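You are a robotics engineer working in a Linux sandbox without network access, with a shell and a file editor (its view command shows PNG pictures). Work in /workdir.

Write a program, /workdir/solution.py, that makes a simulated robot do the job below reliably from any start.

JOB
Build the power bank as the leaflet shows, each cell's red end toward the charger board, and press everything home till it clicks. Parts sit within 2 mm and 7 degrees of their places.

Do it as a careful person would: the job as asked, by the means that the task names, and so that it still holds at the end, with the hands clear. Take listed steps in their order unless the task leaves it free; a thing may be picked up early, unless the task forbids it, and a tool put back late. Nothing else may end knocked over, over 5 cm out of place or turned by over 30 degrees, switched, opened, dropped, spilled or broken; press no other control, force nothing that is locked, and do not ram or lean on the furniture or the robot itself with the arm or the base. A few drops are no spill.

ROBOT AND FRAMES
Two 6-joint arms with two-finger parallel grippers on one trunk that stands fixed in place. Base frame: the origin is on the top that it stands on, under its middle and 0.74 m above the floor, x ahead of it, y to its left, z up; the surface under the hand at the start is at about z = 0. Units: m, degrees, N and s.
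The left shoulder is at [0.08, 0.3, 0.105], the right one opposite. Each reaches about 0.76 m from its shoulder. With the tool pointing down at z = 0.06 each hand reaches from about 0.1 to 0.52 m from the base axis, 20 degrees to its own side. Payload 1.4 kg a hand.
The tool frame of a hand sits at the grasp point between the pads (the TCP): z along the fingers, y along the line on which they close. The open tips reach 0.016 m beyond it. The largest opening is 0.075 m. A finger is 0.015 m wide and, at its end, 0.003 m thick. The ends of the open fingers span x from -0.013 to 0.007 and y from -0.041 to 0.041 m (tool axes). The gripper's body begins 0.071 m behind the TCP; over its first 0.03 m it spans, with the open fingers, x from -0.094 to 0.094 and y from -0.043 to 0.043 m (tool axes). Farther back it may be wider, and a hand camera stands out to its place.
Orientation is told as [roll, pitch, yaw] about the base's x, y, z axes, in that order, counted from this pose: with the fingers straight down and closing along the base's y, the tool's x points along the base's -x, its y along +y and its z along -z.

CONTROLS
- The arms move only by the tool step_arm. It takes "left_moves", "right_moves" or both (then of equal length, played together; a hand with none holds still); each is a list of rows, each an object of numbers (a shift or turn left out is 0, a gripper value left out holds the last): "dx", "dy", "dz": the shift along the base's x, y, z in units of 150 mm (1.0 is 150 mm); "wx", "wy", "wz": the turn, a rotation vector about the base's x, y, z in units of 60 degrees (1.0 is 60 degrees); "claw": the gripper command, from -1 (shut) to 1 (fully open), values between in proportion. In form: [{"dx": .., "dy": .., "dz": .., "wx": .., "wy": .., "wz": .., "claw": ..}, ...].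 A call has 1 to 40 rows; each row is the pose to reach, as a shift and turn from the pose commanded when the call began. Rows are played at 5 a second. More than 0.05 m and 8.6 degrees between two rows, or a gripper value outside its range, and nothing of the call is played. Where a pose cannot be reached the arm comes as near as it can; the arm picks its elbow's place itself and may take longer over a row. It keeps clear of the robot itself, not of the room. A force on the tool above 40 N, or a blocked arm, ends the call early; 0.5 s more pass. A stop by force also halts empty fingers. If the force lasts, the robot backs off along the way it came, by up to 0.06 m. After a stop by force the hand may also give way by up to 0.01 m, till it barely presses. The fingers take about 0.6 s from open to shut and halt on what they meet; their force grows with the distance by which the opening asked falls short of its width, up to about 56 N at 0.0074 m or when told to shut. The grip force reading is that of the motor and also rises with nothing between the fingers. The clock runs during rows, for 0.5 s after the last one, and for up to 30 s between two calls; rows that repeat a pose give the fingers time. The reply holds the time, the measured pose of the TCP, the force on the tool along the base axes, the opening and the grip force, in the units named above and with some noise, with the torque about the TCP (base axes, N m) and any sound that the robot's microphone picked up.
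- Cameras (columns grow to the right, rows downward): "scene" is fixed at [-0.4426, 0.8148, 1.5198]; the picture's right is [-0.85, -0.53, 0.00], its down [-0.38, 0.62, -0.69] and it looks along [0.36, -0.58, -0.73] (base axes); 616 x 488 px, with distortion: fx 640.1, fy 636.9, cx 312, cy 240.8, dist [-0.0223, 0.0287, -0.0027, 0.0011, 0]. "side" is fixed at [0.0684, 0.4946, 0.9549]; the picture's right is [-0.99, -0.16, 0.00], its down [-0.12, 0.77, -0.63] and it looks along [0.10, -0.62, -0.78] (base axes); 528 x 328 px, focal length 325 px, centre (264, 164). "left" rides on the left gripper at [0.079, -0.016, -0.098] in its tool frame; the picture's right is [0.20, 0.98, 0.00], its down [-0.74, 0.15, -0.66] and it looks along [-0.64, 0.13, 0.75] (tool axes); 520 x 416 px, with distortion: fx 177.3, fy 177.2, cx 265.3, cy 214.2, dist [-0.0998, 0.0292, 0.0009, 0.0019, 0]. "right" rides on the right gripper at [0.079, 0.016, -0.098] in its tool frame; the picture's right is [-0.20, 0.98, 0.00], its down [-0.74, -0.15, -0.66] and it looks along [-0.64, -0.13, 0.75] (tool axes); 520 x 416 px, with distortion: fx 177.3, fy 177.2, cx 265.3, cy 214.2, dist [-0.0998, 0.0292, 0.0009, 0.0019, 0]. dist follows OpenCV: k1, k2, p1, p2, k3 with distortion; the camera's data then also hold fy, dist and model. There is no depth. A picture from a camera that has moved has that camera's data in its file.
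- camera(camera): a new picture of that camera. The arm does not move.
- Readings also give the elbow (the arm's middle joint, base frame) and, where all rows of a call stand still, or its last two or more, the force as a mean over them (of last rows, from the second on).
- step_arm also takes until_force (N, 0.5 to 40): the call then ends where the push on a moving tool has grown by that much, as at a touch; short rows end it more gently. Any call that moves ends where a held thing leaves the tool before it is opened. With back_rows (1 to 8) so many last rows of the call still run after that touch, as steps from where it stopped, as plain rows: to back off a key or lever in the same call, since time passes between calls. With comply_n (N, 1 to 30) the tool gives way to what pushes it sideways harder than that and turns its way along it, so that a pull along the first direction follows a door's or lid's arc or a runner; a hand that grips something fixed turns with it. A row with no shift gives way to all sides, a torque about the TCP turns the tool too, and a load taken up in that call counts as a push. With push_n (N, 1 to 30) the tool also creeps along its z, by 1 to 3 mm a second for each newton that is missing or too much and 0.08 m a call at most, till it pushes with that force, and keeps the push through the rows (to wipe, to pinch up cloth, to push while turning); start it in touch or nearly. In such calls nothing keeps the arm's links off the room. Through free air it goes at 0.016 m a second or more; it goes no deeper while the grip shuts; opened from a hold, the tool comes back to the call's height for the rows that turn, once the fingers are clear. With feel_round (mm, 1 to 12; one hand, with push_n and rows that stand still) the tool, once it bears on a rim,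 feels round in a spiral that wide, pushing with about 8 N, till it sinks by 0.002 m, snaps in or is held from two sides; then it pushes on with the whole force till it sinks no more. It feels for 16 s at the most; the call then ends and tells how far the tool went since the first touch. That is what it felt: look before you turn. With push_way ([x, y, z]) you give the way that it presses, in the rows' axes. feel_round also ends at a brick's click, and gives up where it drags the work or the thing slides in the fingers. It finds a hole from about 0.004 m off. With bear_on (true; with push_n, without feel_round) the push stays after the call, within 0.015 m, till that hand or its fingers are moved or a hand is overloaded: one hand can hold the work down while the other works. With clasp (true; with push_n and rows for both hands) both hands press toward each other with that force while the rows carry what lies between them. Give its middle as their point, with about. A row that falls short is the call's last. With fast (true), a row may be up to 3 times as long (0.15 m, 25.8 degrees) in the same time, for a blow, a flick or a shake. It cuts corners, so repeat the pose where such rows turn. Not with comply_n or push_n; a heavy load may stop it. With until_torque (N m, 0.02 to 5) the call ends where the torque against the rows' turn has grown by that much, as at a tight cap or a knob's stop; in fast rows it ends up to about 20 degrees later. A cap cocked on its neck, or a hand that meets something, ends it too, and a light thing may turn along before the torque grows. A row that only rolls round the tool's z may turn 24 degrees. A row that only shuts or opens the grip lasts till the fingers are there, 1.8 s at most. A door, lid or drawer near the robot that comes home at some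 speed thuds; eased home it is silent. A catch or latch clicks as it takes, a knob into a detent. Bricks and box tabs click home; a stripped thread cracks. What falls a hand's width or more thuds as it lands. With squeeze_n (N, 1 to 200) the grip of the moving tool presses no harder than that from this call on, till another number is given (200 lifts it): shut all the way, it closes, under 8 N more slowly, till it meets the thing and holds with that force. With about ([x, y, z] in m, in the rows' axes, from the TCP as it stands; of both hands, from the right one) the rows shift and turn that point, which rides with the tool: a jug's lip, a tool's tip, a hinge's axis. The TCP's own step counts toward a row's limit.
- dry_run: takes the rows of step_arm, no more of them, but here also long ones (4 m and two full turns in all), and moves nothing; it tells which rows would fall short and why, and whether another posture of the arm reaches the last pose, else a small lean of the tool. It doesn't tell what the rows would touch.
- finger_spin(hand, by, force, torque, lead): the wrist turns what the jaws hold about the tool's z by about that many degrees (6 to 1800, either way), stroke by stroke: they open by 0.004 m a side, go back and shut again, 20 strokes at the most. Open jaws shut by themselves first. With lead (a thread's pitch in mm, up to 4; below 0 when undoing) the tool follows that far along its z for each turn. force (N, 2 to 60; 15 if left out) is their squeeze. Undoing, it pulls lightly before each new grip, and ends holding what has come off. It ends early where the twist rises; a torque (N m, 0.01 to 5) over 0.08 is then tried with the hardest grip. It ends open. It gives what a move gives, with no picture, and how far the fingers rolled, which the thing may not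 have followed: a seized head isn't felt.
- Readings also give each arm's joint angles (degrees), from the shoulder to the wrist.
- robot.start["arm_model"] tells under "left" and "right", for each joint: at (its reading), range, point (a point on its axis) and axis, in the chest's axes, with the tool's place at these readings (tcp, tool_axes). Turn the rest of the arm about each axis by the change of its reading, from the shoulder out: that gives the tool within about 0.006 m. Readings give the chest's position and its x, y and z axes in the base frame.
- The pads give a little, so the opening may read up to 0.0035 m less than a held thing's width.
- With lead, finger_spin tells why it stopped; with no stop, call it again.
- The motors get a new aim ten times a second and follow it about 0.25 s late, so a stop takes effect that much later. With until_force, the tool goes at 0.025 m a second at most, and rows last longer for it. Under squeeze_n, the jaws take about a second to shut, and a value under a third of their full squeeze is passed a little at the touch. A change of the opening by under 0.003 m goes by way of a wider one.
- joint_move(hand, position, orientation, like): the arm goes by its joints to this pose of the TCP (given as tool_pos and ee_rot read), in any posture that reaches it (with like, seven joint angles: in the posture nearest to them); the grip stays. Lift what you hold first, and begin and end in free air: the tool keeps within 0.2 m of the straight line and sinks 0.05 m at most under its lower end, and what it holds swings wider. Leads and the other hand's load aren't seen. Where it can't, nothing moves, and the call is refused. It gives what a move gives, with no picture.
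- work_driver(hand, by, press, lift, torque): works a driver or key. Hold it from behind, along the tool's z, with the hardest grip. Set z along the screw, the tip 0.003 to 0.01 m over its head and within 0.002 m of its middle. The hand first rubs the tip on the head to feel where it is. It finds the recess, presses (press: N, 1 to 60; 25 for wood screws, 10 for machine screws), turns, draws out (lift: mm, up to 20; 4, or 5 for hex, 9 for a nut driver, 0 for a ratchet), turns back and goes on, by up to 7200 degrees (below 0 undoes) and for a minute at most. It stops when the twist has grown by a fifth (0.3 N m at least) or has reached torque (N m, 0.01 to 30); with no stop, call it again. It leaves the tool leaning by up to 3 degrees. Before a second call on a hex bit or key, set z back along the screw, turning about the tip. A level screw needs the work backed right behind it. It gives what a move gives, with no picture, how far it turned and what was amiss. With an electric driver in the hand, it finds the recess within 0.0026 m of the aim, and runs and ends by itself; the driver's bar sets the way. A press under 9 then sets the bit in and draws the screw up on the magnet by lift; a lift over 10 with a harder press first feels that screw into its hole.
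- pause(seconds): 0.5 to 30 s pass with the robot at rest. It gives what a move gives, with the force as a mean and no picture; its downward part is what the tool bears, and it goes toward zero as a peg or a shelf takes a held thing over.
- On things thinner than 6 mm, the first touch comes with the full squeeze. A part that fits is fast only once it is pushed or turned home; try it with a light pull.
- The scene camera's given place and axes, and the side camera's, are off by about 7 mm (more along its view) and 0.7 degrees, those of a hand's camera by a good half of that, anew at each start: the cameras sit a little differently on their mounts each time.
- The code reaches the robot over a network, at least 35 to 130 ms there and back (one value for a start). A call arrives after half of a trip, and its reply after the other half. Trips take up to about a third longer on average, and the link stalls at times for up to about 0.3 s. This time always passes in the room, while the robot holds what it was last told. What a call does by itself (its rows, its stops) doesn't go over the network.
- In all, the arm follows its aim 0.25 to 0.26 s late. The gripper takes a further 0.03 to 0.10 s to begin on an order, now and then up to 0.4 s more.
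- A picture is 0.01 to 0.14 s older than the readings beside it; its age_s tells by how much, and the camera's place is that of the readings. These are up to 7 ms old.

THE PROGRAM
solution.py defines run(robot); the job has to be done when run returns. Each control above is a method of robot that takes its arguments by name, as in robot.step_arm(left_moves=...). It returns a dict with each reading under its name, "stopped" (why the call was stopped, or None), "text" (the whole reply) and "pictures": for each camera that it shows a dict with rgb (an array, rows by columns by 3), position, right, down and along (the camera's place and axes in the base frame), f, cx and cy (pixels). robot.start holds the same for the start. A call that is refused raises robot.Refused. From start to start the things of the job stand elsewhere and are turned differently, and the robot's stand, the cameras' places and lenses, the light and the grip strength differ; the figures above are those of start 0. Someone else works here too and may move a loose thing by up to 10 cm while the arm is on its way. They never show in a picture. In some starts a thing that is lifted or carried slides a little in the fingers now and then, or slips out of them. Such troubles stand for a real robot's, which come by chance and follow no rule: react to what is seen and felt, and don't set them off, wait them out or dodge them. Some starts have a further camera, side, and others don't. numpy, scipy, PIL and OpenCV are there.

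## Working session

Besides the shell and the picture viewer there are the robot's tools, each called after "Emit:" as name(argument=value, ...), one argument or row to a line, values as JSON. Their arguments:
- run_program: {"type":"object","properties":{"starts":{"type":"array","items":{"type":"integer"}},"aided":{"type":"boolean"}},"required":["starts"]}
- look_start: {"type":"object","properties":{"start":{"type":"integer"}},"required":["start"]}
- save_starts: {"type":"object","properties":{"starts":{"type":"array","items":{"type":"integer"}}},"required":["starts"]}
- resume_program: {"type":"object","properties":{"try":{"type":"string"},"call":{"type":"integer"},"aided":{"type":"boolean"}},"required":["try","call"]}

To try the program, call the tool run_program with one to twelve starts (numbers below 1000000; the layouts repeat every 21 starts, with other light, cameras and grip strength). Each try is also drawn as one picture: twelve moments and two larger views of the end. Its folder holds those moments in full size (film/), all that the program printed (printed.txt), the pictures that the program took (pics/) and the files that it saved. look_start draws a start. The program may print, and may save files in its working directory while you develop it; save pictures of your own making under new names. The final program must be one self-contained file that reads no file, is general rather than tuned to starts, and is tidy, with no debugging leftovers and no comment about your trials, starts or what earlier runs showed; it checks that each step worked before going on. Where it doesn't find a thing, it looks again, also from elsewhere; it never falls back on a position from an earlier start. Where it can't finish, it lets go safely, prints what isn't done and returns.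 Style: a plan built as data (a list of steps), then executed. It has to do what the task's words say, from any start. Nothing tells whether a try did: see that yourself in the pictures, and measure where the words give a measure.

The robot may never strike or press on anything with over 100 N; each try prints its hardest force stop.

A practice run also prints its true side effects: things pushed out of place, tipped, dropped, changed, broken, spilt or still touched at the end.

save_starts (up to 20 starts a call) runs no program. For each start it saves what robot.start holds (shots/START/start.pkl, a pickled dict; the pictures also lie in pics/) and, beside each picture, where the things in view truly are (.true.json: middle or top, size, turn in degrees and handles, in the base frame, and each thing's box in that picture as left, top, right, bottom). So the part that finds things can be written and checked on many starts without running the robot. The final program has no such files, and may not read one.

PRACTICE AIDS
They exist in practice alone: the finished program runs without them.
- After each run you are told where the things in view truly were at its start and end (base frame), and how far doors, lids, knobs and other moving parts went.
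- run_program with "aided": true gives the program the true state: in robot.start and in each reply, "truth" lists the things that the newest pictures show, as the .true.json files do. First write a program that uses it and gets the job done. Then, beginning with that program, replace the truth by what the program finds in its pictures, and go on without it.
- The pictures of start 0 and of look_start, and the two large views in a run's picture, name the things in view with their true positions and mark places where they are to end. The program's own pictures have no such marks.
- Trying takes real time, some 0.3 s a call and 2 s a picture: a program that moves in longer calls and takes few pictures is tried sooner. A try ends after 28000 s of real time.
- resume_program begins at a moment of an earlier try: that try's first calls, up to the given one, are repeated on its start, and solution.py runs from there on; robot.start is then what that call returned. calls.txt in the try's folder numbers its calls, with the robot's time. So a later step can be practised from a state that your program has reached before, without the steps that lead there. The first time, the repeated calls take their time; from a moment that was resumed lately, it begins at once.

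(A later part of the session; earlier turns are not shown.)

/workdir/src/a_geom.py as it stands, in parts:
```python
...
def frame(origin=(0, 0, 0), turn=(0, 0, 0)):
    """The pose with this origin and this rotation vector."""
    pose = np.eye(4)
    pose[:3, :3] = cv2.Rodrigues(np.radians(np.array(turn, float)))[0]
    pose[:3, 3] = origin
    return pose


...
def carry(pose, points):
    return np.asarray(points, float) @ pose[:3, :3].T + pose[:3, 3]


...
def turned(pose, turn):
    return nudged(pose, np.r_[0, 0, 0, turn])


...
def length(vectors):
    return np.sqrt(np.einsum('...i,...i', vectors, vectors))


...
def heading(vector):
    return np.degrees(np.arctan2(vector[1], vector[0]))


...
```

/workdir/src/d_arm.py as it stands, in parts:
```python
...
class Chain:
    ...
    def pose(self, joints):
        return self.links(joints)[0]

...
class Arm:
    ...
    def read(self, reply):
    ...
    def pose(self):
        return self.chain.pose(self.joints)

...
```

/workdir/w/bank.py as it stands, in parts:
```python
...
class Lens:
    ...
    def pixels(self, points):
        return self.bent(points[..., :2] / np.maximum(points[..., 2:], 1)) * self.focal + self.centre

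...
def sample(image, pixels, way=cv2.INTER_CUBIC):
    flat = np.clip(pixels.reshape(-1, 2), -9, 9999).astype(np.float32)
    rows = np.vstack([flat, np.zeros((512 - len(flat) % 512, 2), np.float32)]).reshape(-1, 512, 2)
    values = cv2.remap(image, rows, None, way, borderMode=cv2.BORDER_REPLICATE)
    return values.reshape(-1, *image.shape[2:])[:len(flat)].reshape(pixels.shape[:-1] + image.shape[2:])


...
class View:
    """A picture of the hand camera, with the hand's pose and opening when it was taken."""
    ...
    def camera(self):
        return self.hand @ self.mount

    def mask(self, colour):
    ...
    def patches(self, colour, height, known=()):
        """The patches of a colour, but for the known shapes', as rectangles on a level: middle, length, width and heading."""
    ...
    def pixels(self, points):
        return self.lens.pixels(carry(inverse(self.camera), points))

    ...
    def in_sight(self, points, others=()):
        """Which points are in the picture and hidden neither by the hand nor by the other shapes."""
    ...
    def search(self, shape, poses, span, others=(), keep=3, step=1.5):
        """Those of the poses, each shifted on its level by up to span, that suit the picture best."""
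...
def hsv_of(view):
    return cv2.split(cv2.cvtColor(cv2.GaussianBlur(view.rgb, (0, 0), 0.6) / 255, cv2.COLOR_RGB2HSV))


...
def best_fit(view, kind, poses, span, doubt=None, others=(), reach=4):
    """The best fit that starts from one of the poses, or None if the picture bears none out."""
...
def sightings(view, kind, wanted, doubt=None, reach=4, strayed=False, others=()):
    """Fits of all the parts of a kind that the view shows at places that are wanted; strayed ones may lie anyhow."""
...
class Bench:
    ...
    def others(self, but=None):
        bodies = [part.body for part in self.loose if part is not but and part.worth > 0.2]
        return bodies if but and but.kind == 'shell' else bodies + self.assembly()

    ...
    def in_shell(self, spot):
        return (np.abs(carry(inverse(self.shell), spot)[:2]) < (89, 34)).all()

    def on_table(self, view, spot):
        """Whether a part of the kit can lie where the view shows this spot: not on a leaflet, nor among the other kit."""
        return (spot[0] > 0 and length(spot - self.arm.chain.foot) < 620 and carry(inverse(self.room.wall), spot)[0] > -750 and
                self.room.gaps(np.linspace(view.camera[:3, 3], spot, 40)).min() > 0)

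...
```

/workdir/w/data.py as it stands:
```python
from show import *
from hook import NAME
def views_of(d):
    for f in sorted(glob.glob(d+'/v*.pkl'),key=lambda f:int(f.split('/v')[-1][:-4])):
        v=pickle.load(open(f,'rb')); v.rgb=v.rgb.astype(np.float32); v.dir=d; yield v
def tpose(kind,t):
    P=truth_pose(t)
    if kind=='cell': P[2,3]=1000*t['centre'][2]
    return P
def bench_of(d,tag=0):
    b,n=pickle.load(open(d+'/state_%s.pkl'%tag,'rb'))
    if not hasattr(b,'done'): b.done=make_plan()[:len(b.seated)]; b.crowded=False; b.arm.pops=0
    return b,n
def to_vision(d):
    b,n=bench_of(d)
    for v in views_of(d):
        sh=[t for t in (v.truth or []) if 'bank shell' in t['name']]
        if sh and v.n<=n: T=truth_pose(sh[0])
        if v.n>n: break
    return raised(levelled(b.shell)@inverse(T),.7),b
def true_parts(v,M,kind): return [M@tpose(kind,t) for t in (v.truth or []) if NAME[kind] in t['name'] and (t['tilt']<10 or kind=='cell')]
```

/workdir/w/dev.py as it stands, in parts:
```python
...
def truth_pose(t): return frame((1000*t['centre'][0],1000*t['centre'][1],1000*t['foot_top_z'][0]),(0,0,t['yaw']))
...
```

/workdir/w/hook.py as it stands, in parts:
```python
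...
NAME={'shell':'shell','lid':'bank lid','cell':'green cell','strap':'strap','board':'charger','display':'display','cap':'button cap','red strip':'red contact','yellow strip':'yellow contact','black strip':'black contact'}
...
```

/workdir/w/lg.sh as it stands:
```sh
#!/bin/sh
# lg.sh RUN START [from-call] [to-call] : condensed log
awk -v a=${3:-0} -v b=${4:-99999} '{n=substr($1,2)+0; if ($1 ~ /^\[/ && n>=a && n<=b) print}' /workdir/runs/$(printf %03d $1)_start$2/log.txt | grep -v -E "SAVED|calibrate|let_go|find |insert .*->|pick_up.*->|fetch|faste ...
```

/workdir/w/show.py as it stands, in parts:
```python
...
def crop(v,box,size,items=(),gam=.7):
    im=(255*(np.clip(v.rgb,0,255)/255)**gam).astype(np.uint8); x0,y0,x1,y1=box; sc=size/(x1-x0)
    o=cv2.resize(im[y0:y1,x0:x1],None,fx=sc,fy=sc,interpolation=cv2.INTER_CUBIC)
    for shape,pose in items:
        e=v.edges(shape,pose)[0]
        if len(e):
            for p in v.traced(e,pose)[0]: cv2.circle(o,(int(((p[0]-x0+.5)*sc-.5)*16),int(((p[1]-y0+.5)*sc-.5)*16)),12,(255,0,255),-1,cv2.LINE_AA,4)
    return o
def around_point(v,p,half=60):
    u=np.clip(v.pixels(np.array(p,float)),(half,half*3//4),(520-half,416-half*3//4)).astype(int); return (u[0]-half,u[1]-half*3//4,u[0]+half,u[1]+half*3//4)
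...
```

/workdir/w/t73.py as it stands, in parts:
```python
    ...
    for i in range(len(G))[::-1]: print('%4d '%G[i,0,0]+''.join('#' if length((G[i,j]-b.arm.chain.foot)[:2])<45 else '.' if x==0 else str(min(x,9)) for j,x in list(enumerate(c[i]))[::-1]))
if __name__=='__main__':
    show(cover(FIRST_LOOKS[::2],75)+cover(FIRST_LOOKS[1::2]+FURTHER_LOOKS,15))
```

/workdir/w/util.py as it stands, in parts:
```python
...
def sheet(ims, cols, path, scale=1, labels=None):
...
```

```bash
cd /workdir/w; sed -i 's/$(printf %03d $1)/$(printf %03d $(expr $1 + 0))/' lg.sh; cat > t74.py <<'E'
from data import *
d='/workdir/runs/047_start107'; b,n=bench_of(d); P=frame((166,-21,13),(0,0,-89)); ims=[];lab=[]
for v in views_of(d):
    s=v.in_sight(carry(P,SHAPES['board'].corners)).mean()
    if s>0.2 and v.n<120:
        ims.append(crop(v,around_point(v,(166,-21,15),50),300)); lab.append('%d %.1f'%(v.n,s))
        pa=[(m.round(),round(l),round(sh)) for m,l,sh,a in v.patches('silver',21) if length(m-(166,-21,21))<50]
        f=best_fit(v,'board',[turned(P,(0,0,y)) for y in (-8,-4,0,4,8)],15)
        print(v.n,round(s,2),round(length(v.camera[:3,3]-P[:3,3])),pa,f and (f.pose[:3,3].round(),round(f.support,2)), b.on_table(v,np.array((166,-21,21.))))
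sheet(ims[:12],4,'a.png',labels=lab[:12])
E
python t74.py
```

```text
3 1.0 281 [(array([202., -21.,  21.]), 13, 5), (array([161., -55.,  21.]), 97, 79)] (array([162., -22.,  16.]), np.float64(0.73)) True
6 0.94 309 [] (array([163., -23.,  16.]), np.float64(0.71)) True
18 1.0 371 [(array([184., -18.,  21.]), 14, 10), (array([142., -18.,  21.]), 15, 12)] None True
24 0.61 328 [] (array([161., -21.,  14.]), np.float64(0.66)) True
27 1.0 370 [(array([184., -18.,  21.]), 17, 14)] (array([163., -23.,  15.]), np.float64(0.72)) True
66 0.97 214 [(array([140., -35.,  21.]), 3, 1)] (array([162., -23.,  17.]), np.float64(0.81)) True
69 0.67 273 [(array([210., -16.,  21.]), 41, 25), (array([141., -41.,  21.]), 70, 43)] (array([161., -23.,  17.]), np.float64(0.74)) True
72 1.0 263 [] (array([163., -22.,  16.]), np.float64(0.79)) True
78 1.0 283 [(array([197., -56.,  21.]), 148, 97)] (array([162., -21.,  15.]), np.float64(0.68)) True
81 0.97 308 [] (array([164., -23.,  16.]), np.float64(0.68)) True
108 1.0 217 [(array([205., -52.,  21.]), 157, 101)] (array([162., -23.,  17.]), np.float64(0.79)) True
111 0.67 274 [(array([208., -18.,  21.]), 45, 24), (array([141., -41.,  21.]), 69, 44)] (array([162., -22.,  16.]), np.float64(0.71)) True
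114 1.0 262 [] (array([163., -23.,  16.]), np.float64(0.8)) True
```

View /workdir/w/a.png

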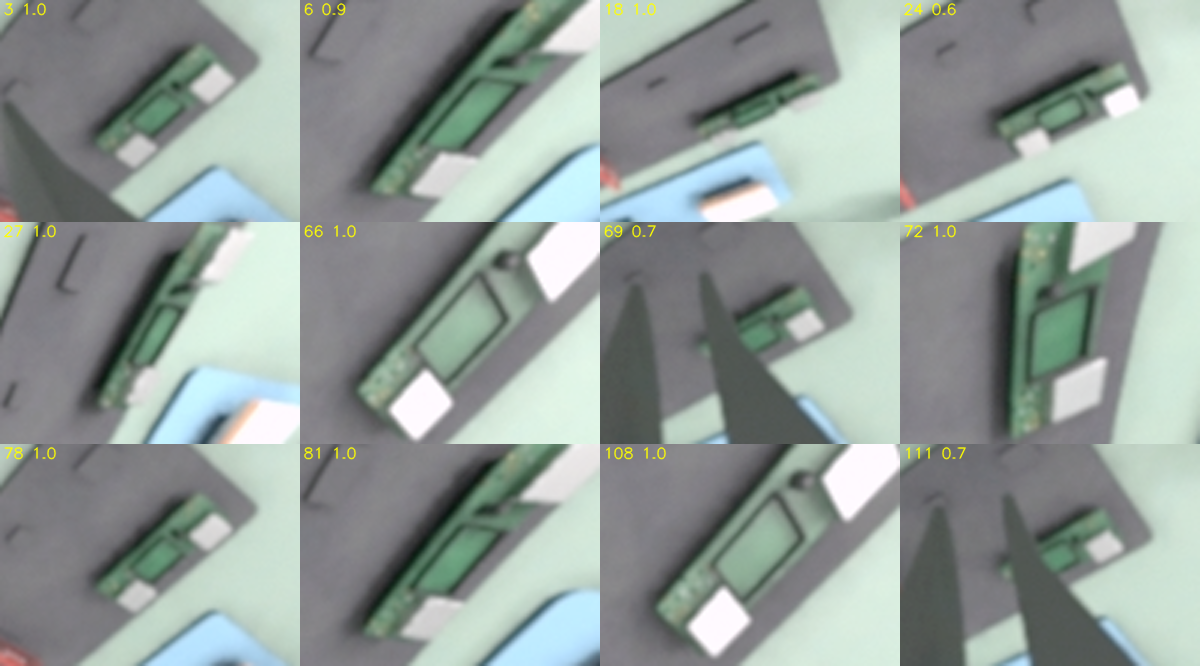

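```bash
cd /workdir/w; cat > t75.py <<'E'
from data import *
import os
rows=[]
for d in sorted(glob.glob('/workdir/runs/0[34][0-9]_start*')):
    if not os.path.exists(d+'/state_0.pkl') or int(d.split('/')[-1][:3])<36: continue
    st=int(d.split('start')[-1])
    if st in [r[0] for r in rows]: continue
    try: M,b=to_vision(d)
    except Exception as e: continue
    n=bench_of(d)[1]; T=[];S=[];H=[];G=[];D=[];W=[];T4=[]
    for v in views_of(d):
        if v.n>n: break
        h,s,val=hsv_of(v); m=v.mask('table'); 
        if m.sum()>2000: T.append(np.median(val[m]))
        if v.n<=12: T4.append(np.median(val[m]))
        G.append(val[375:410,260:330].mean())
        for t in v.truth or []:
            if 'charger' in t['name']:
                P=M@truth_pose(t); P[2,3]=14
                if length(P[:3,3]-v.camera[:3,3])<300:
                    f=best_fit(v,'board',[P],8)
                    if f:
                        p=carry(f.pose,[(-4.5,21,7.3),(-4.5,-21,7.3)]); k=v.in_sight(p); S+=list(sample(val,v.pixels(p))[k])
                        p=carry(f.pose,[(20,0,-13),(20,20,-13),(20,-20,-13)]); k=v.in_sight(p); H+=list(sample(val,v.pixels(p))[k])
    q=lambda a:'%.2f/%.2f/%.2f'%(min(a),np.median(a),max(a)) if len(a) else '-'
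    rows.append((st,np.median(T4),'table %s first %.2f socket %s holder %s grip %s'%(q(T),np.median(T4),q(S),q(H),q(G))))
for r in sorted(rows,key=lambda r:r[1]): print(r[0],r[2])
E
time python t75.py
```

```text
49 table 0.46/0.53/0.60 first 0.52 socket 0.48/0.54/0.59 holder 0.21/0.28/0.31 grip 0.10/0.14/0.19
97 table 0.45/0.50/0.57 first 0.52 socket 0.50/0.58/0.91 holder 0.20/0.24/0.26 grip 0.15/0.18/0.24
47 table 0.46/0.53/0.62 first 0.55 socket 0.53/0.56/0.62 holder 0.19/0.25/0.29 grip 0.12/0.16/0.21
48 table 0.51/0.57/0.74 first 0.55 socket 0.55/0.63/0.79 holder 0.29/0.31/0.34 grip 0.15/0.21/0.25
119 table 0.47/0.54/0.60 first 0.57 socket 0.55/0.57/0.62 holder 0.18/0.26/0.29 grip 0.12/0.15/0.25
117 table 0.46/0.57/0.70 first 0.57 socket 0.53/0.59/0.68 holder 0.25/0.30/0.31 grip 0.12/0.17/0.23
28 table 0.50/0.61/0.74 first 0.57 socket 0.52/0.65/0.73 holder 0.27/0.30/0.38 grip 0.18/0.25/0.34
109 table 0.46/0.56/0.66 first 0.57 socket 0.57/0.61/1.00 holder 0.21/0.27/0.30 grip 0.13/0.18/0.22
123 table 0.46/0.57/0.65 first 0.57 socket 0.55/0.59/0.86 holder 0.18/0.26/0.30 grip 0.11/0.14/0.18
61 table 0.47/0.57/0.64 first 0.57 socket 0.55/0.57/0.78 holder 0.27/0.30/0.32 grip 0.16/0.19/0.23
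24 table 0.51/0.59/0.66 first 0.57 socket 0.51/0.57/0.73 holder 0.24/0.28/0.33 grip 0.14/0.16/0.23
37 table 0.49/0.59/0.70 first 0.58 socket 0.55/0.58/0.91 holder 0.20/0.29/0.35 grip 0.13/0.18/0.29
115 table 0.48/0.55/0.63 first 0.58 socket 0.55/0.60/0.71 holder 0.19/0.27/0.31 grip 0.13/0.18/0.24
27 table 0.47/0.57/0.65 first 0.58 socket 0.53/0.61/0.69 holder 0.25/0.31/0.35 grip 0.14/0.18/0.26
57 table 0.48/0.58/0.65 first 0.58 socket 0.55/0.68/0.78 holder 0.27/0.31/0.33 grip 0.12/0.19/0.25
63 table 0.51/0.55/0.64 first 0.59 socket 0.57/0.60/0.94 holder 0.24/0.27/0.31 grip 0.11/0.16/0.20
25 table 0.48/0.58/0.65 first 0.60 socket 0.56/0.64/0.95 holder 0.22/0.26/0.32 grip 0.14/0.19/0.23
59 table 0.49/0.57/0.66 first 0.60 socket 0.58/0.62/0.76 holder 0.20/0.29/0.31 grip 0.17/0.20/0.29
66 table 0.53/0.61/0.69 first 0.60 socket 0.58/0.61/0.78 holder 0.24/0.31/0.36 grip 0.14/0.18/0.24
114 table 0.51/0.60/0.67 first 0.60 socket 0.58/0.64/0.87 holder 0.19/0.29/0.33 grip 0.15/0.20/0.28
30 table 0.50/0.60/0.71 first 0.60 socket 0.59/0.64/0.78 holder 0.21/0.29/0.34 grip 0.13/0.19/0.26
54 table 0.50/0.58/0.69 first 0.60 socket 0.51/0.60/0.66 holder 0.23/0.30/0.33 grip 0.15/0.20/0.27
55 table 0.51/0.58/0.66 first 0.60 socket 0.53/0.66/0.93 holder 0.21/0.28/0.31 grip 0.13/0.18/0.22
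46 table 0.50/0.58/0.68 first 0.61 socket 0.57/0.67/1.00 holder 0.22/0.27/0.32 grip 0.12/0.17/0.24
44 table 0.52/0.59/0.67 first 0.61 socket 0.66/0.75/1.00 holder 0.30/0.31/0.33 grip 0.16/0.20/0.25
120 table 0.50/0.61/0.72 first 0.61 socket 0.54/0.67/0.74 holder 0.27/0.33/0.37 grip 0.20/0.24/0.32
124 table 0.53/0.64/0.72 first 0.61 socket 0.64/0.67/0.97 holder 0.29/0.34/0.38 grip 0.17/0.23/0.31
87 table 0.49/0.58/0.68 first 0.61 socket 0.51/0.60/0.68 holder 0.26/0.30/0.32 grip 0.14/0.19/0.25
62 table 0.49/0.65/0.72 first 0.62 socket 0.62/0.70/1.00 holder 0.35/0.36/0.36 grip 0.17/0.23/0.31
104 table 0.51/0.62/0.67 first 0.62 socket 0.63/0.76/0.94 holder 0.31/0.32/0.33 grip 0.14/0.22/0.29
112 table 0.53/0.68/0.78 first 0.62 socket 0.54/0.65/0.70 holder 0.25/0.33/0.37 grip 0.13/0.19/0.27
45 table 0.58/0.63/0.73 first 0.63 socket 0.57/0.66/0.82 holder 0.25/0.34/0.37 grip 0.14/0.19/0.26
92 table 0.49/0.62/0.68 first 0.63 socket 0.61/0.67/1.00 holder 0.26/0.31/0.33 grip 0.16/0.21/0.27
53 table 0.52/0.62/0.72 first 0.64 socket 0.59/0.72/0.88 holder 0.31/0.33/0.35 grip 0.17/0.21/0.28
40 table 0.51/0.65/0.77 first 0.64 socket 0.59/0.67/0.99 holder 0.26/0.37/0.39 grip 0.16/0.24/0.32
35 table 0.57/0.65/0.77 first 0.64 socket 0.64/0.69/0.78 holder 0.20/0.35/0.38 grip 0.15/0.19/0.26
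121 table 0.48/0.65/0.77 first 0.64 socket 0.61/0.69/1.00 holder 0.25/0.33/0.37 grip 0.13/0.20/0.27
51 table 0.49/0.62/0.72 first 0.65 socket 0.58/0.65/0.89 holder 0.22/0.31/0.35 grip 0.17/0.24/0.31
42 table 0.56/0.63/0.78 first 0.65 socket 0.63/0.67/1.00 holder 0.23/0.29/0.35 grip 0.14/0.20/0.25
101 table 0.52/0.64/0.80 first 0.65 socket 0.57/0.67/0.86 holder 0.19/0.31/0.37 grip 0.12/0.19/0.25
22 table 0.56/0.63/0.75 first 0.66 socket 0.60/0.66/0.91 holder 0.21/0.31/0.34 grip 0.17/0.21/0.25
58 table 0.57/0.64/0.74 first 0.66 socket 0.59/0.68/1.00 holder 0.23/0.34/0.38 grip 0.16/0.24/0.33
32 table 0.47/0.67/0.80 first 0.66 socket 0.63/0.75/1.00 holder 0.32/0.37/0.44 grip 0.19/0.29/0.46
39 table 0.52/0.65/0.80 first 0.67 socket 0.62/0.68/0.96 holder 0.24/0.30/0.35 grip 0.11/0.18/0.23
21 table 0.56/0.65/0.75 first 0.67 socket 0.65/0.71/1.00 holder 0.23/0.31/0.37 grip 0.17/0.24/0.30
33 table 0.54/0.64/0.83 first 0.67 socket 0.57/0.71/0.81 holder 0.31/0.36/0.38 grip 0.19/0.24/0.30
85 table 0.51/0.66/0.71 first 0.67 socket 0.59/0.67/0.83 holder 0.21/0.30/0.35 grip 0.18/0.22/0.29
110 table 0.57/0.66/0.80 first 0.68 socket 0.67/0.74/0.85 holder 0.24/0.35/0.40 grip 0.19/0.24/0.34
50 table 0.45/0.70/0.83 first 0.69 socket 0.59/0.66/1.00 holder 0.24/0.33/0.38 grip 0.12/0.19/0.25
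84 table 0.59/0.69/0.80 first 0.69 socket 0.67/0.71/1.00 holder 0.24/0.32/0.40 grip 0.17/0.23/0.29
90 table 0.52/0.68/0.79 first 0.69 socket 0.63/0.75/0.81 holder 0.32/0.37/0.42 grip 0.18/0.27/0.33
29 table 0.47/0.68/0.80 first 0.69 socket 0.59/0.71/1.00 holder 0.26/0.33/0.35 grip 0.13/0.20/0.27
52 table 0.50/0.67/0.79 first 0.69 socket 0.63/0.72/0.94 holder 0.21/0.31/0.40 grip 0.12/0.17/0.23
94 table 0.59/0.64/0.76 first 0.70 socket 0.63/0.72/0.93 holder 0.24/0.31/0.36 grip 0.14/0.20/0.26
91 table 0.49/0.71/0.84 first 0.71 socket 0.64/0.78/0.85 holder 0.32/0.39/0.45 grip 0.17/0.28/0.33
95 table 0.55/0.70/0.81 first 0.71 socket 0.56/0.68/0.95 holder 0.27/0.34/0.38 grip 0.15/0.22/0.32
107 table 0.63/0.71/0.79 first 0.71 socket 0.70/0.81/1.00 holder 0.35/0.39/0.42 grip 0.20/0.24/0.31
43 table 0.62/0.72/0.80 first 0.72 socket 0.68/0.74/0.97 holder 0.23/0.32/0.39 grip 0.18/0.22/0.26
26 table 0.57/0.70/0.77 first 0.72 socket 0.68/0.76/0.79 holder 0.26/0.33/0.41 grip 0.18/0.25/0.33
99 table 0.60/0.73/0.82 first 0.77 socket 0.68/0.81/0.94 holder 0.34/0.39/0.40 grip 0.19/0.26/0.33
real	0m17.371s
user	0m16.486s
sys	0m0.931s
```

```bash
cd /workdir/w; cat > t76.py <<'E'
"""survey benchmark: per true part, number of survey views that detect it. usage: t76.py tag mode kinds"""
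from data import *
import os, multiprocessing as mp, time
cv2.setNumThreads(1)
tag,mode=sys.argv[1:3]; KINDS=sys.argv[3].split(',') if len(sys.argv)>3 else [k for k in HINTS if k!='shell']
def dirs():
    seen={}
    for d in sorted(glob.glob('/workdir/runs/0[345][0-9]_start*')):
        if os.path.exists(d+'/state_0.pkl') and int(d.split('/')[-1][:3])>=39: seen[int(d.split('start')[-1])]=d
    return list(seen.values())
def one(d):
    M,b=to_vision(d); n=bench_of(d)[1]; V=[]
    for v in views_of(d):
        if v.n>n: break
        V.append(v)
    truth={}
    for v in V:
        for t in v.truth or []:
            for k in KINDS:
                if NAME[k] in t['name'] and t['centre'][1]<0.05: truth[t['name']]=(k,(M@truth_pose(t))[:3,3])
    V=V[:4]+V[15:] if len(V)<=26 else V[-14:]
    hits={n:0 for n in truth}; false={}
    for v in V:
        v.hand=b.arm.chain.pose(v.joints); v.mount=b.mount
        if mode=='norm':
            w=View(v.rgb*(0.6/np.median(hsv_of(v)[2][v.mask('table')])),v.lens,v.joints,v.hand,v.mount,v.opening); v=w
        for k in KINDS:
            for f in sightings(v,k,lambda s:b.on_table(v,s) and not b.in_shell(s)):
                near=[(length((f.pose[:3,3]-p)[:2]),n) for n,(kk,p) in truth.items() if kk==k]
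                if near and min(near)[0]<30: hits[min(near)[1]]+=1
                else: false[k]=false.get(k,0)+1
    return d.split('/')[-1],{n:(truth[n][0],h) for n,h in hits.items()},false
if __name__=='__main__':
    with mp.Pool(2) as p: R=p.map(one,dirs())
    pickle.dump(R,open('/tmp/sb_%s.pkl'%tag,'wb'))
    for k in KINDS:
        H=[(h,d) for d,hits,_ in R for kk,h in hits.values() if kk==k]
        print('%-13s n %3d mean %.2f  0:%d 1:%d 2:%d false %d  zero: %s'%(k,len(H),np.mean([h for h,_ in H]),*[sum(h==i for h,_ in H) for i in range(3)],sum(f.get(k,0) for _,_,f in R),[d.replace('_start','_') for h,d in H if h==0][:12]))
E
export OMP_NUM_THREADS=1 OPENBLAS_NUM_THREADS=1; time python t76.py base raw; time python t76.py norm norm
```

```text
lid           n  36 mean 3.22  0:0 1:0 2:5 false 0  zero: []
cell          n  36 mean 4.11  0:3 1:1 2:3 false 889  zero: ['039_46', '039_66', '046_87']
strap         n  36 mean 4.58  0:0 1:0 2:0 false 163  zero: []
board         n  36 mean 4.58  0:1 1:2 2:3 false 0  zero: ['047_107']
display       n  36 mean 3.72  0:1 1:2 2:5 false 0  zero: ['046_94']
cap           n  36 mean 4.42  0:0 1:0 2:3 false 2  zero: []
red strip     n  36 mean 5.17  0:0 1:0 2:0 false 0  zero: []
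yellow strip  n  36 mean 4.31  0:0 1:0 2:0 false 0  zero: []
black strip   n  36 mean 2.97  0:1 1:3 2:7 false 1  zero: ['039_59']
lid           n  36 mean 3.22  0:0 1:0 2:5 false 0  zero: []
cell          n  36 mean 4.11  0:3 1:1 2:3 false 890  zero: ['039_46', '039_66', '046_87']
strap         n  36 mean 4.58  0:0 1:0 2:0 false 163  zero: []
board         n  36 mean 5.06  0:0 1:0 2:2 false 0  zero: []
display       n  36 mean 3.81  0:1 1:1 2:5 false 0  zero: ['046_94']
cap           n  36 mean 4.42  0:0 1:0 2:3 false 3  zero: []
red strip     n  36 mean 5.17  0:0 1:0 2:0 false 0  zero: []
yellow strip  n  36 mean 4.31  0:0 1:0 2:0 false 0  zero: []
black strip   n  36 mean 2.94  0:1 1:3 2:7 false 3  zero: ['039_59']
real	2m53.719s
user	5m9.090s
sys	0m0.534s

real	2m41.553s
user	4m49.976s
sys	0m0.471s
```

```bash
cd /workdir/w; Z=0 W=200 X='sight_held|grip ' sh lg.sh 47 110 120 262 | head -70
```

```text
124 fused flat(2) (v121 v124) -> (1.92 Fit(P(470.7,-302.8,0.6 h109.7 t0.1) s1.00 v1.00)) 
124 fused flat(2) (v121 v124) -> (1.92 Fit(P(470.6,-302.8,0.6 h162.6 t0.1) s1.00 v1.00)) 
124 fused flat(2) (v121 v124) -> (2.00 Fit(P(470.7,-302.8,0.6 h75.9 t0.1) s1.00 v1.00)) 
124 locate Fit(P(470.7,-302.8,0.6 h75.9 t0.1) s1.00 v1.00) EST (10.9,190.9,7.7) y166 t0 TRUE (7.7,190.2,8.0) y128 t0 foot0
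127 choose button cap Pick(P(0.2,-0.6,8.1 h105.0 t12.0) y0 w8 o20 ())) 
131 close_in Fit(P(471.1,-301.5,0.6 h76.1 t0.1) s1.00 v1.00)
132 glide P(471.7,-301.5,8.7 h-178.9 t12.0) err [ 0.23 -0.26 2.83] F [0.5 0.8 0.9]
133 make_up P(471.7,-301.5,8.7 h-178.9 t12.0) 1.60 err [-0.33 0.33 1.] F [-2.6 -0.3 0.2]
135 glide P(471.7,-301.5,20.7 h-178.9 t12.0) err [-0.47 0.53 -3.37] F [ 0.6 -0.5 1.2]
141 glide P(270.5,-222.7,32.0 h-165.0 t11.6) None err [-1.36 -0.57 -2.92] F [-2.1 -0.1 -1.7]
142 settle P(270.5,-222.7,32.0 h-165.0 t11.6) err [-0.24 -0.24 -0.46] F [1. 1. 1.1]
144 glide P(270.2,-222.9,24.1 h-165.0 t11.6) err [ 2.23 1.05 2.99] F [-0.9 1. 2.3]
145 glide P(270.2,-222.9,25.7 h-165.0 t11.6) err [ 2.2 0.86 1.61] F [-0.4 0. 1.4]
148 glide P(267.9,-223.5,37.4 h-165.0 t11.6) err [ 2.13 0.55 0.77] F [-1.1 -0.2 -1.1]
149 seems_placed button cap -> True 
154 push 5 err [ 3.35 0.48 -1.7] F [-0.3 0.1 1.7]
155 push 6.50 err [ 2.24 -0.2 -3.49] F [ 0.2 -1.3 1.2]
156 push 8 err [ 2.86 -0.01 -4.79] F [0. 1.1 0.1]
158 press button cap (0 0 15) -> False 
161 find_shell 
173 fused askew(4) (v164 v167 v170 v173) -> (3.09 Fit(P(284.9,-217.5,13.8 h-68.3 t76.6) s1.00 v0.86)) 
173 fused askew(4) (v164 v167 v170 v173) -> (3.09 Fit(P(284.9,-217.5,13.8 h13.8 t75.6) s1.00 v0.83)) 
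173 fused askew(4) (v164 v167 v170 v173) -> (3.07 Fit(P(284.8,-217.5,13.8 h-4.8 t75.4) s1.00 v0.86)) 
173 fused askew(4) (v164 v167 v170 v173) -> (1.08 Fit(P(273.1,-215.0,6.3 h14.6 t46.8) s0.72 v0.50)) 
173 fused askew(3) (v164 v167 v170 v173) -> (1.79 Fit(P(281.6,-219.5,1.4 h46.5 t4.6) s0.73 v0.42)) 
173 fused flat(2) (v164 v167 v170 v173) -> (0.63 Fit(P(275.3,-221.5,10.5 h-98.9 t0.3) s0.69 v0.89)) 
173 locate Fit(P(271.6,-223.3,17.5 h-166.2 t75.6) s1.00 v0.83) EST (-71.8,-2.1,15.2) y-76 t105 TRUE (-71.0,-2.2,15.0) y-136 t104 foot8
173 examine button cap -> False 
173 choose_shell button cap 
185 fused flat(4) (v176 v179 v182 v185) -> (2.27 Fit(P(271.3,-223.9,16.7 h-155.9 t89.6) s0.97 v0.89)) 
185 fused flat(4) (v176 v179 v182 v185) -> (2.39 Fit(P(285.3,-217.9,16.0 h22.8 t89.6) s0.94 v1.00)) 
185 fused askew(3) (v176 v179 v182 v185) -> (2.90 Fit(P(271.8,-223.6,17.7 h157.1 t78.2) s1.00 v0.92)) 
185 fused askew(3) (v176 v179 v182 v185) -> (3.07 Fit(P(285.4,-217.8,14.4 h-45.5 t78.8) s1.00 v0.92)) 
185 fused askew(3) (v176 v179 v182 v185) -> (2.89 Fit(P(285.3,-217.9,14.3 h10.7 t77.6) s1.00 v0.89)) 
185 fused askew(3) (v176 v179 v182 v185) -> (0.69 Fit(P(276.5,-227.7,7.0 h46.2 t47.0) s1.00 v0.56)) 
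185 locate Fit(P(271.8,-223.4,17.3 h134.5 t78.8) s1.00 v0.92) EST (-72.1,-2.1,15.6) y-135 t101 TRUE (-71.0,-2.2,15.0) y-136 t104 foot8
186 choose button cap Pick(P(-3.7,1.0,14.7 h-15.0 t60.0) y0 w8 o12 (0, 240))) 
192 close_in Fit(P(271.0,-222.2,17.1 h135.9 t78.4) s0.81 v0.89)
193 make_up P(285.3,-216.9,17.8 h-162.5 t20.7) 1.60 err [ 0.13 -1.14 0.72] F [ 0.1 -0.7 -0.6]
196 resting_place button cap cap@P(15.1,0.0,-3.1 h0.0 t60.0) P(-4.9,0.0,14.6 h0.0 t60.0) Grip(point=(0, 0, 10), yaw=0, width=8, d -> P(285.0,-410.0,4.7 h-120.0 t90.0) 
198 !! stopped in row 19 (right hand): the held thing left the tool; the commanded pose is now the measured one ['heard: thud', 'stopped in row 19 (right hand): the held thing left the tool; the comma
198 MISHAP stopped in row 19 (right hand): the held thing left the tool; the commanded pose is now the measured one
202 recover 
202 choose_shell button cap 
217 fused askew(3) (v205 v208 v211 v214 v217) -> (1.58 Fit(P(287.9,-258.6,-0.6 h95.4 t38.6) s1.00 v0.42)) 
217 fused askew(2) (v205 v208 v211 v214 v217) -> (2.97 Fit(P(280.8,-263.3,8.7 h-139.1 t83.9) s1.00 v0.97)) 
217 fused askew(2) (v205 v208 v211 v214 v217) -> (2.87 Fit(P(281.2,-263.9,8.7 h154.1 t87.8) s1.00 v0.75)) 
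217 fused flat(1) (v205 v208 v211 v214 v217) -> (1.18 Fit(P(278.8,-266.6,4.6 h115.2 t90.0) s0.95 v0.53)) 
217 locate Fit(P(276.6,-249.0,10.3 h40.9 t83.9) s1.00 v0.97) EST (-34.9,0.5,8.9) y130 t96 TRUE (-34.0,1.0,8.0) y105 t90 foot2
259 MISHAP no cap is to be seen within reach
262 recover 
262 choose_shell button cap 
```

```bash
cd /workdir/w; cat > t74.py <<'E'
from data import *
d='/workdir/runs/047_start110'; b,n=bench_of(d,'failed'); ims=[];lab=[]
for v in views_of(d):
    if not 195<v.n<262: continue
    t=[t for t in v.truth or [] if 'button cap' in t['name']]
    p=np.array((293,-260,8.))
    s=v.in_sight(p[None]).mean()
    if s>0.2:
        ims.append(crop(v,around_point(v,p,50),300)); lab.append('%d'%(v.n))
        print(v.n,t and (t[0]['centre'],t[0]['tilt'],t[0]['yaw']),[(m.round(),round(l),round(sh)) for m,l,sh,a in v.patches('blue',8,b.others()) if length(m-p)<60])
sheet(ims[:12],4,'a.png',labels=lab[:12]); print(b.shell[:3,3],heading(b.shell[:3,0]))
E
python t74.py
```

```text
208 ([0.293, -0.26, 0.008], 90, 15.0) [(array([ 278., -257.,    8.]), 16, 10)]
211 ([0.293, -0.26, 0.008], 90, 15.0) [(array([ 279., -257.,    8.]), 17, 8)]
214 ([0.293, -0.26, 0.008], 90, 15.0) [(array([ 278., -258.,    8.]), 16, 10)]
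217 ([0.293, -0.26, 0.008], 90, 15.0) [(array([ 281., -257.,    8.]), 17, 11)]
220 ([0.293, -0.26, 0.008], 90, 15.0) [(array([ 280., -256.,    8.]), 16, 10)]
223 ([0.293, -0.26, 0.008], 90, 15.0) [(array([ 280., -258.,    8.]), 15, 8)]
226 ([0.293, -0.26, 0.008], 90, 15.0) [(array([ 280., -257.,    8.]), 15, 9)]
229 ([0.293, -0.26, 0.008], 90, 15.0) [(array([ 280., -257.,    8.]), 16, 8)]
253 ([0.293, -0.26, 0.008], 90, 15.0) [(array([ 281., -256.,    8.]), 17, 10)]
256 ([0.293, -0.26, 0.008], 90, 15.0) [(array([ 280., -256.,    8.]), 12, 10)]
[ 277.95 -292.79    0.78] -89.48987044416998
```

View /workdir/w/a.png

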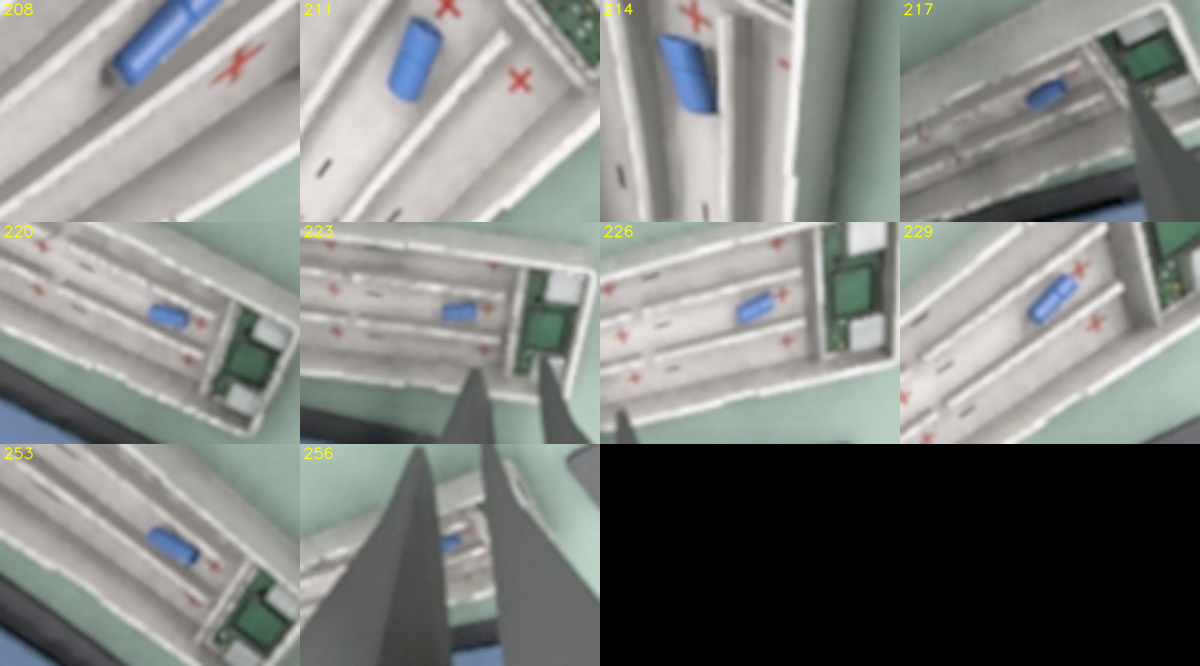

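```bash
cd /workdir/w; cat > t77.py <<'E'
import re,glob,sys
kind=sys.argv[1]
for f in sorted(glob.glob('/workdir/runs/04[0-9]_start*/log.txt')+glob.glob('/workdir/runs/039_start*/log.txt')+glob.glob('/workdir/runs/05*_start*/log.txt')):
    if len(sys.argv)>2 and f.split('/')[-2][:3] not in sys.argv[2:]: continue
    L=open(f).read().split('\n')
    for i,l in enumerate(L):
        if re.search(r' align %s.*->'%kind,l):
            out=[];j=i+1
            held=[x for x in L[max(0,i-6):i] if 'sight_held' in x][-1]
            est=re.search(r'EST \((.*?)\).*TRUE \((.*?)\)',held)
            while j<len(L) and not re.search(r'\] +insert',L[j]):
                m=re.search(r'(glide|make_up) .* t([\d.]+)\).*err \[(.*?)\] F \[(.*?)\]',L[j])
                if m: e=[float(x) for x in m[3].split()]; out.append('%.1f/%.1f'%((e[0]**2+e[1]**2)**.5,e[2])); t=m[2]
                if 'heard' in L[j]: out.append('SND')
                j+=1
            res=[];k=j
            while k<len(L) and not re.search(r'\] *fasten|MISHAP',L[k]):
                m=re.search(r'push P\(.*?\) ([\d.]+)',L[k])
                if m: res=[m[1]]
                k+=1
            print(f.split('/')[-2].replace('_start','_'),L[i].split()[0],'t'+t,est and est.groups(),out[:-1],res,L[k].split('->')[-1][:30] if k<len(L) else '')
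E
python t77.py 'button cap' 039 046 047
```

```text
039_47 [142 t11.5 ('-67.7,-11.3,29.1', '-67.8,-12.2,29.0') ['0.2/-0.1', '0.8/0.8', '1.0/0.3'] ['13']  True 
039_52 [192 t11.4 ('-68.4,-11.3,29.0', '-68.2,-10.6,29.0') ['0.7/0.3', '0.9/0.5', '0.9/-0.8'] ['9.50']  True 
039_53 [150 t11.9 ('-67.9,-11.5,29.1', '-67.6,-11.6,29.0') ['0.3/0.4', '0.6/0.0'] ['18']  False 
039_53 [291 t0.9 ('-67.2,-11.4,35.6', '-66.7,-12.0,36.0') ['1.4/9.7'] [] [293 388s] MISHAP the cap does
039_54 [142 t0.4 ('-68.4,-11.4,29.4', '-68.5,-10.4,28.0') ['0.8/0.3', '0.8/1.2', '1.8/0.8'] ['11']  True 
039_55 [175 t0.6 ('-68.3,-10.9,29.1', '-67.8,-11.2,30.0') ['0.2/0.6', '1.0/0.4', '0.3/0.8'] ['15']  True 
039_59 [269 t0.8 ('-68.2,-11.3,29.8', '-68.1,-10.6,29.0') ['0.2/1.5', '0.6/0.2'] ['18']  False 
039_66 [149 t11.9 ('-68.2,-10.6,28.5', '-67.5,-11.5,29.0') ['0.6/-0.2', '1.3/0.4', '0.6/0.1'] ['11']  True 
046_101 [145 t0.2 ('-68.2,-11.1,28.7', '-69.4,-12.5,30.0') ['1.2/-0.1', '0.9/0.6', '1.2/0.1'] ['12']  True 
046_104 [175 t0.6 ('-67.3,-11.8,30.9', '-65.8,-12.2,31.0') ['0.4/-0.4', '0.3/0.8', '0.3/-0.0'] ['12']  True 
046_84 [186 t34.5 ('-68.7,-11.3,28.8', '-66.6,-10.7,28.0') ['0.4/0.7', '0.8/1.4', '0.6/0.8'] ['11']  True 
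046_85 [153 t0.4 ('-68.6,-11.7,29.1', '-68.2,-10.8,28.0') ['0.5/1.1', '1.1/-0.2'] ['11']  True 
046_87 [151 t11.6 ('-68.9,-10.7,29.2', '-68.5,-11.6,30.0') ['0.8/1.2', '0.7/0.2', '0.8/0.2'] ['10']  True 
046_90 [156 t0.4 ('-68.8,-11.1,29.1', '-68.3,-11.7,29.0') ['1.6/0.9', '1.1/0.9', '1.7/0.3'] ['10']  True 
046_91 [320 t34.5 ('-68.5,-11.6,29.8', '-67.7,-10.4,30.0') ['0.4/0.4', '0.6/-0.3'] ['9']  True 
046_92 [177 t0.5 ('-68.1,-11.5,28.9', '-68.5,-11.1,29.0') ['0.1/0.0', '0.4/0.7', '0.1/0.6'] ['10']  True 
046_94 [148 t0.3 ('-68.1,-11.2,29.4', '-68.2,-10.6,30.0') ['0.1/0.2', '1.1/0.6'] ['11']  True 
046_95 [152 t0.6 ('-68.9,-11.7,29.1', '-68.1,-12.5,29.0') ['1.4/1.7', '0.4/0.8', '0.9/-0.3'] ['12']  True 
046_97 [136 t0.4 ('-68.3,-11.6,29.7', '-67.8,-12.2,30.0') ['0.1/0.1', '0.3/0.0', '0.3/-0.3'] ['11']  True 
046_99 [145 t11.8 ('-68.1,-11.2,29.7', '-68.2,-10.8,30.0') ['1.0/0.6', '0.3/0.2', '0.5/0.7'] ['12']  True 
047_109 [160 t0.2 ('-68.7,-11.1,30.1', '-68.0,-11.0,30.0') ['0.8/0.3', '0.9/1.0', '0.9/0.1'] ['12']  True 
047_110 [143 t11.6 ('-68.0,-11.3,28.8', '-67.8,-12.2,29.0') ['2.5/3.0', '2.4/1.6'] ['8']  False 
047_112 [201 t34.5 ('-68.2,-11.5,28.6', '-67.6,-11.4,29.0') ['0.3/0.5', '0.6/0.9'] ['11']  True 
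047_114 [190 t0.4 ('-69.0,-13.8,29.6', '-68.0,-12.0,30.0') ['1.5/0.0', '1.1/0.8', '0.5/-0.8'] ['11']  True 
047_115 [140 t0.2 ('-68.2,-11.3,29.3', '-67.9,-12.6,30.0') ['1.2/0.3', '0.2/-0.5'] ['16']  True 
047_117 [155 t0.5 ('-68.4,-10.6,29.6', '-69.0,-11.2,30.0') ['0.3/0.4', '1.9/0.3', '1.2/0.1'] ['10']  True 
047_119 [147 t0.4 ('-67.7,-10.7,28.4', '-68.0,-11.3,28.0') ['0.4/1.1', '0.8/0.3'] ['12']  True 
047_120 [159 t11.7 ('-68.2,-11.7,29.3', '-68.2,-12.8,30.0') ['0.7/-0.4', '0.6/0.4', '1.6/0.2'] ['13']  True 
047_121 [187 t0.7 ('-68.2,-11.5,29.2', '-68.9,-11.9,29.0') ['0.4/0.4', '0.8/0.0'] ['11']  True 
047_123 [145 t23.8 ('-68.7,-11.3,29.8', '-68.2,-12.1,29.0') ['0.6/1.0', '0.2/-0.2'] ['11']  True 
047_124 [147 t0.6 ('-68.5,-11.3,28.9', '-68.7,-11.4,29.0') ['1.1/0.6', '0.5/1.1', '0.5/0.3'] ['11']  True 
```

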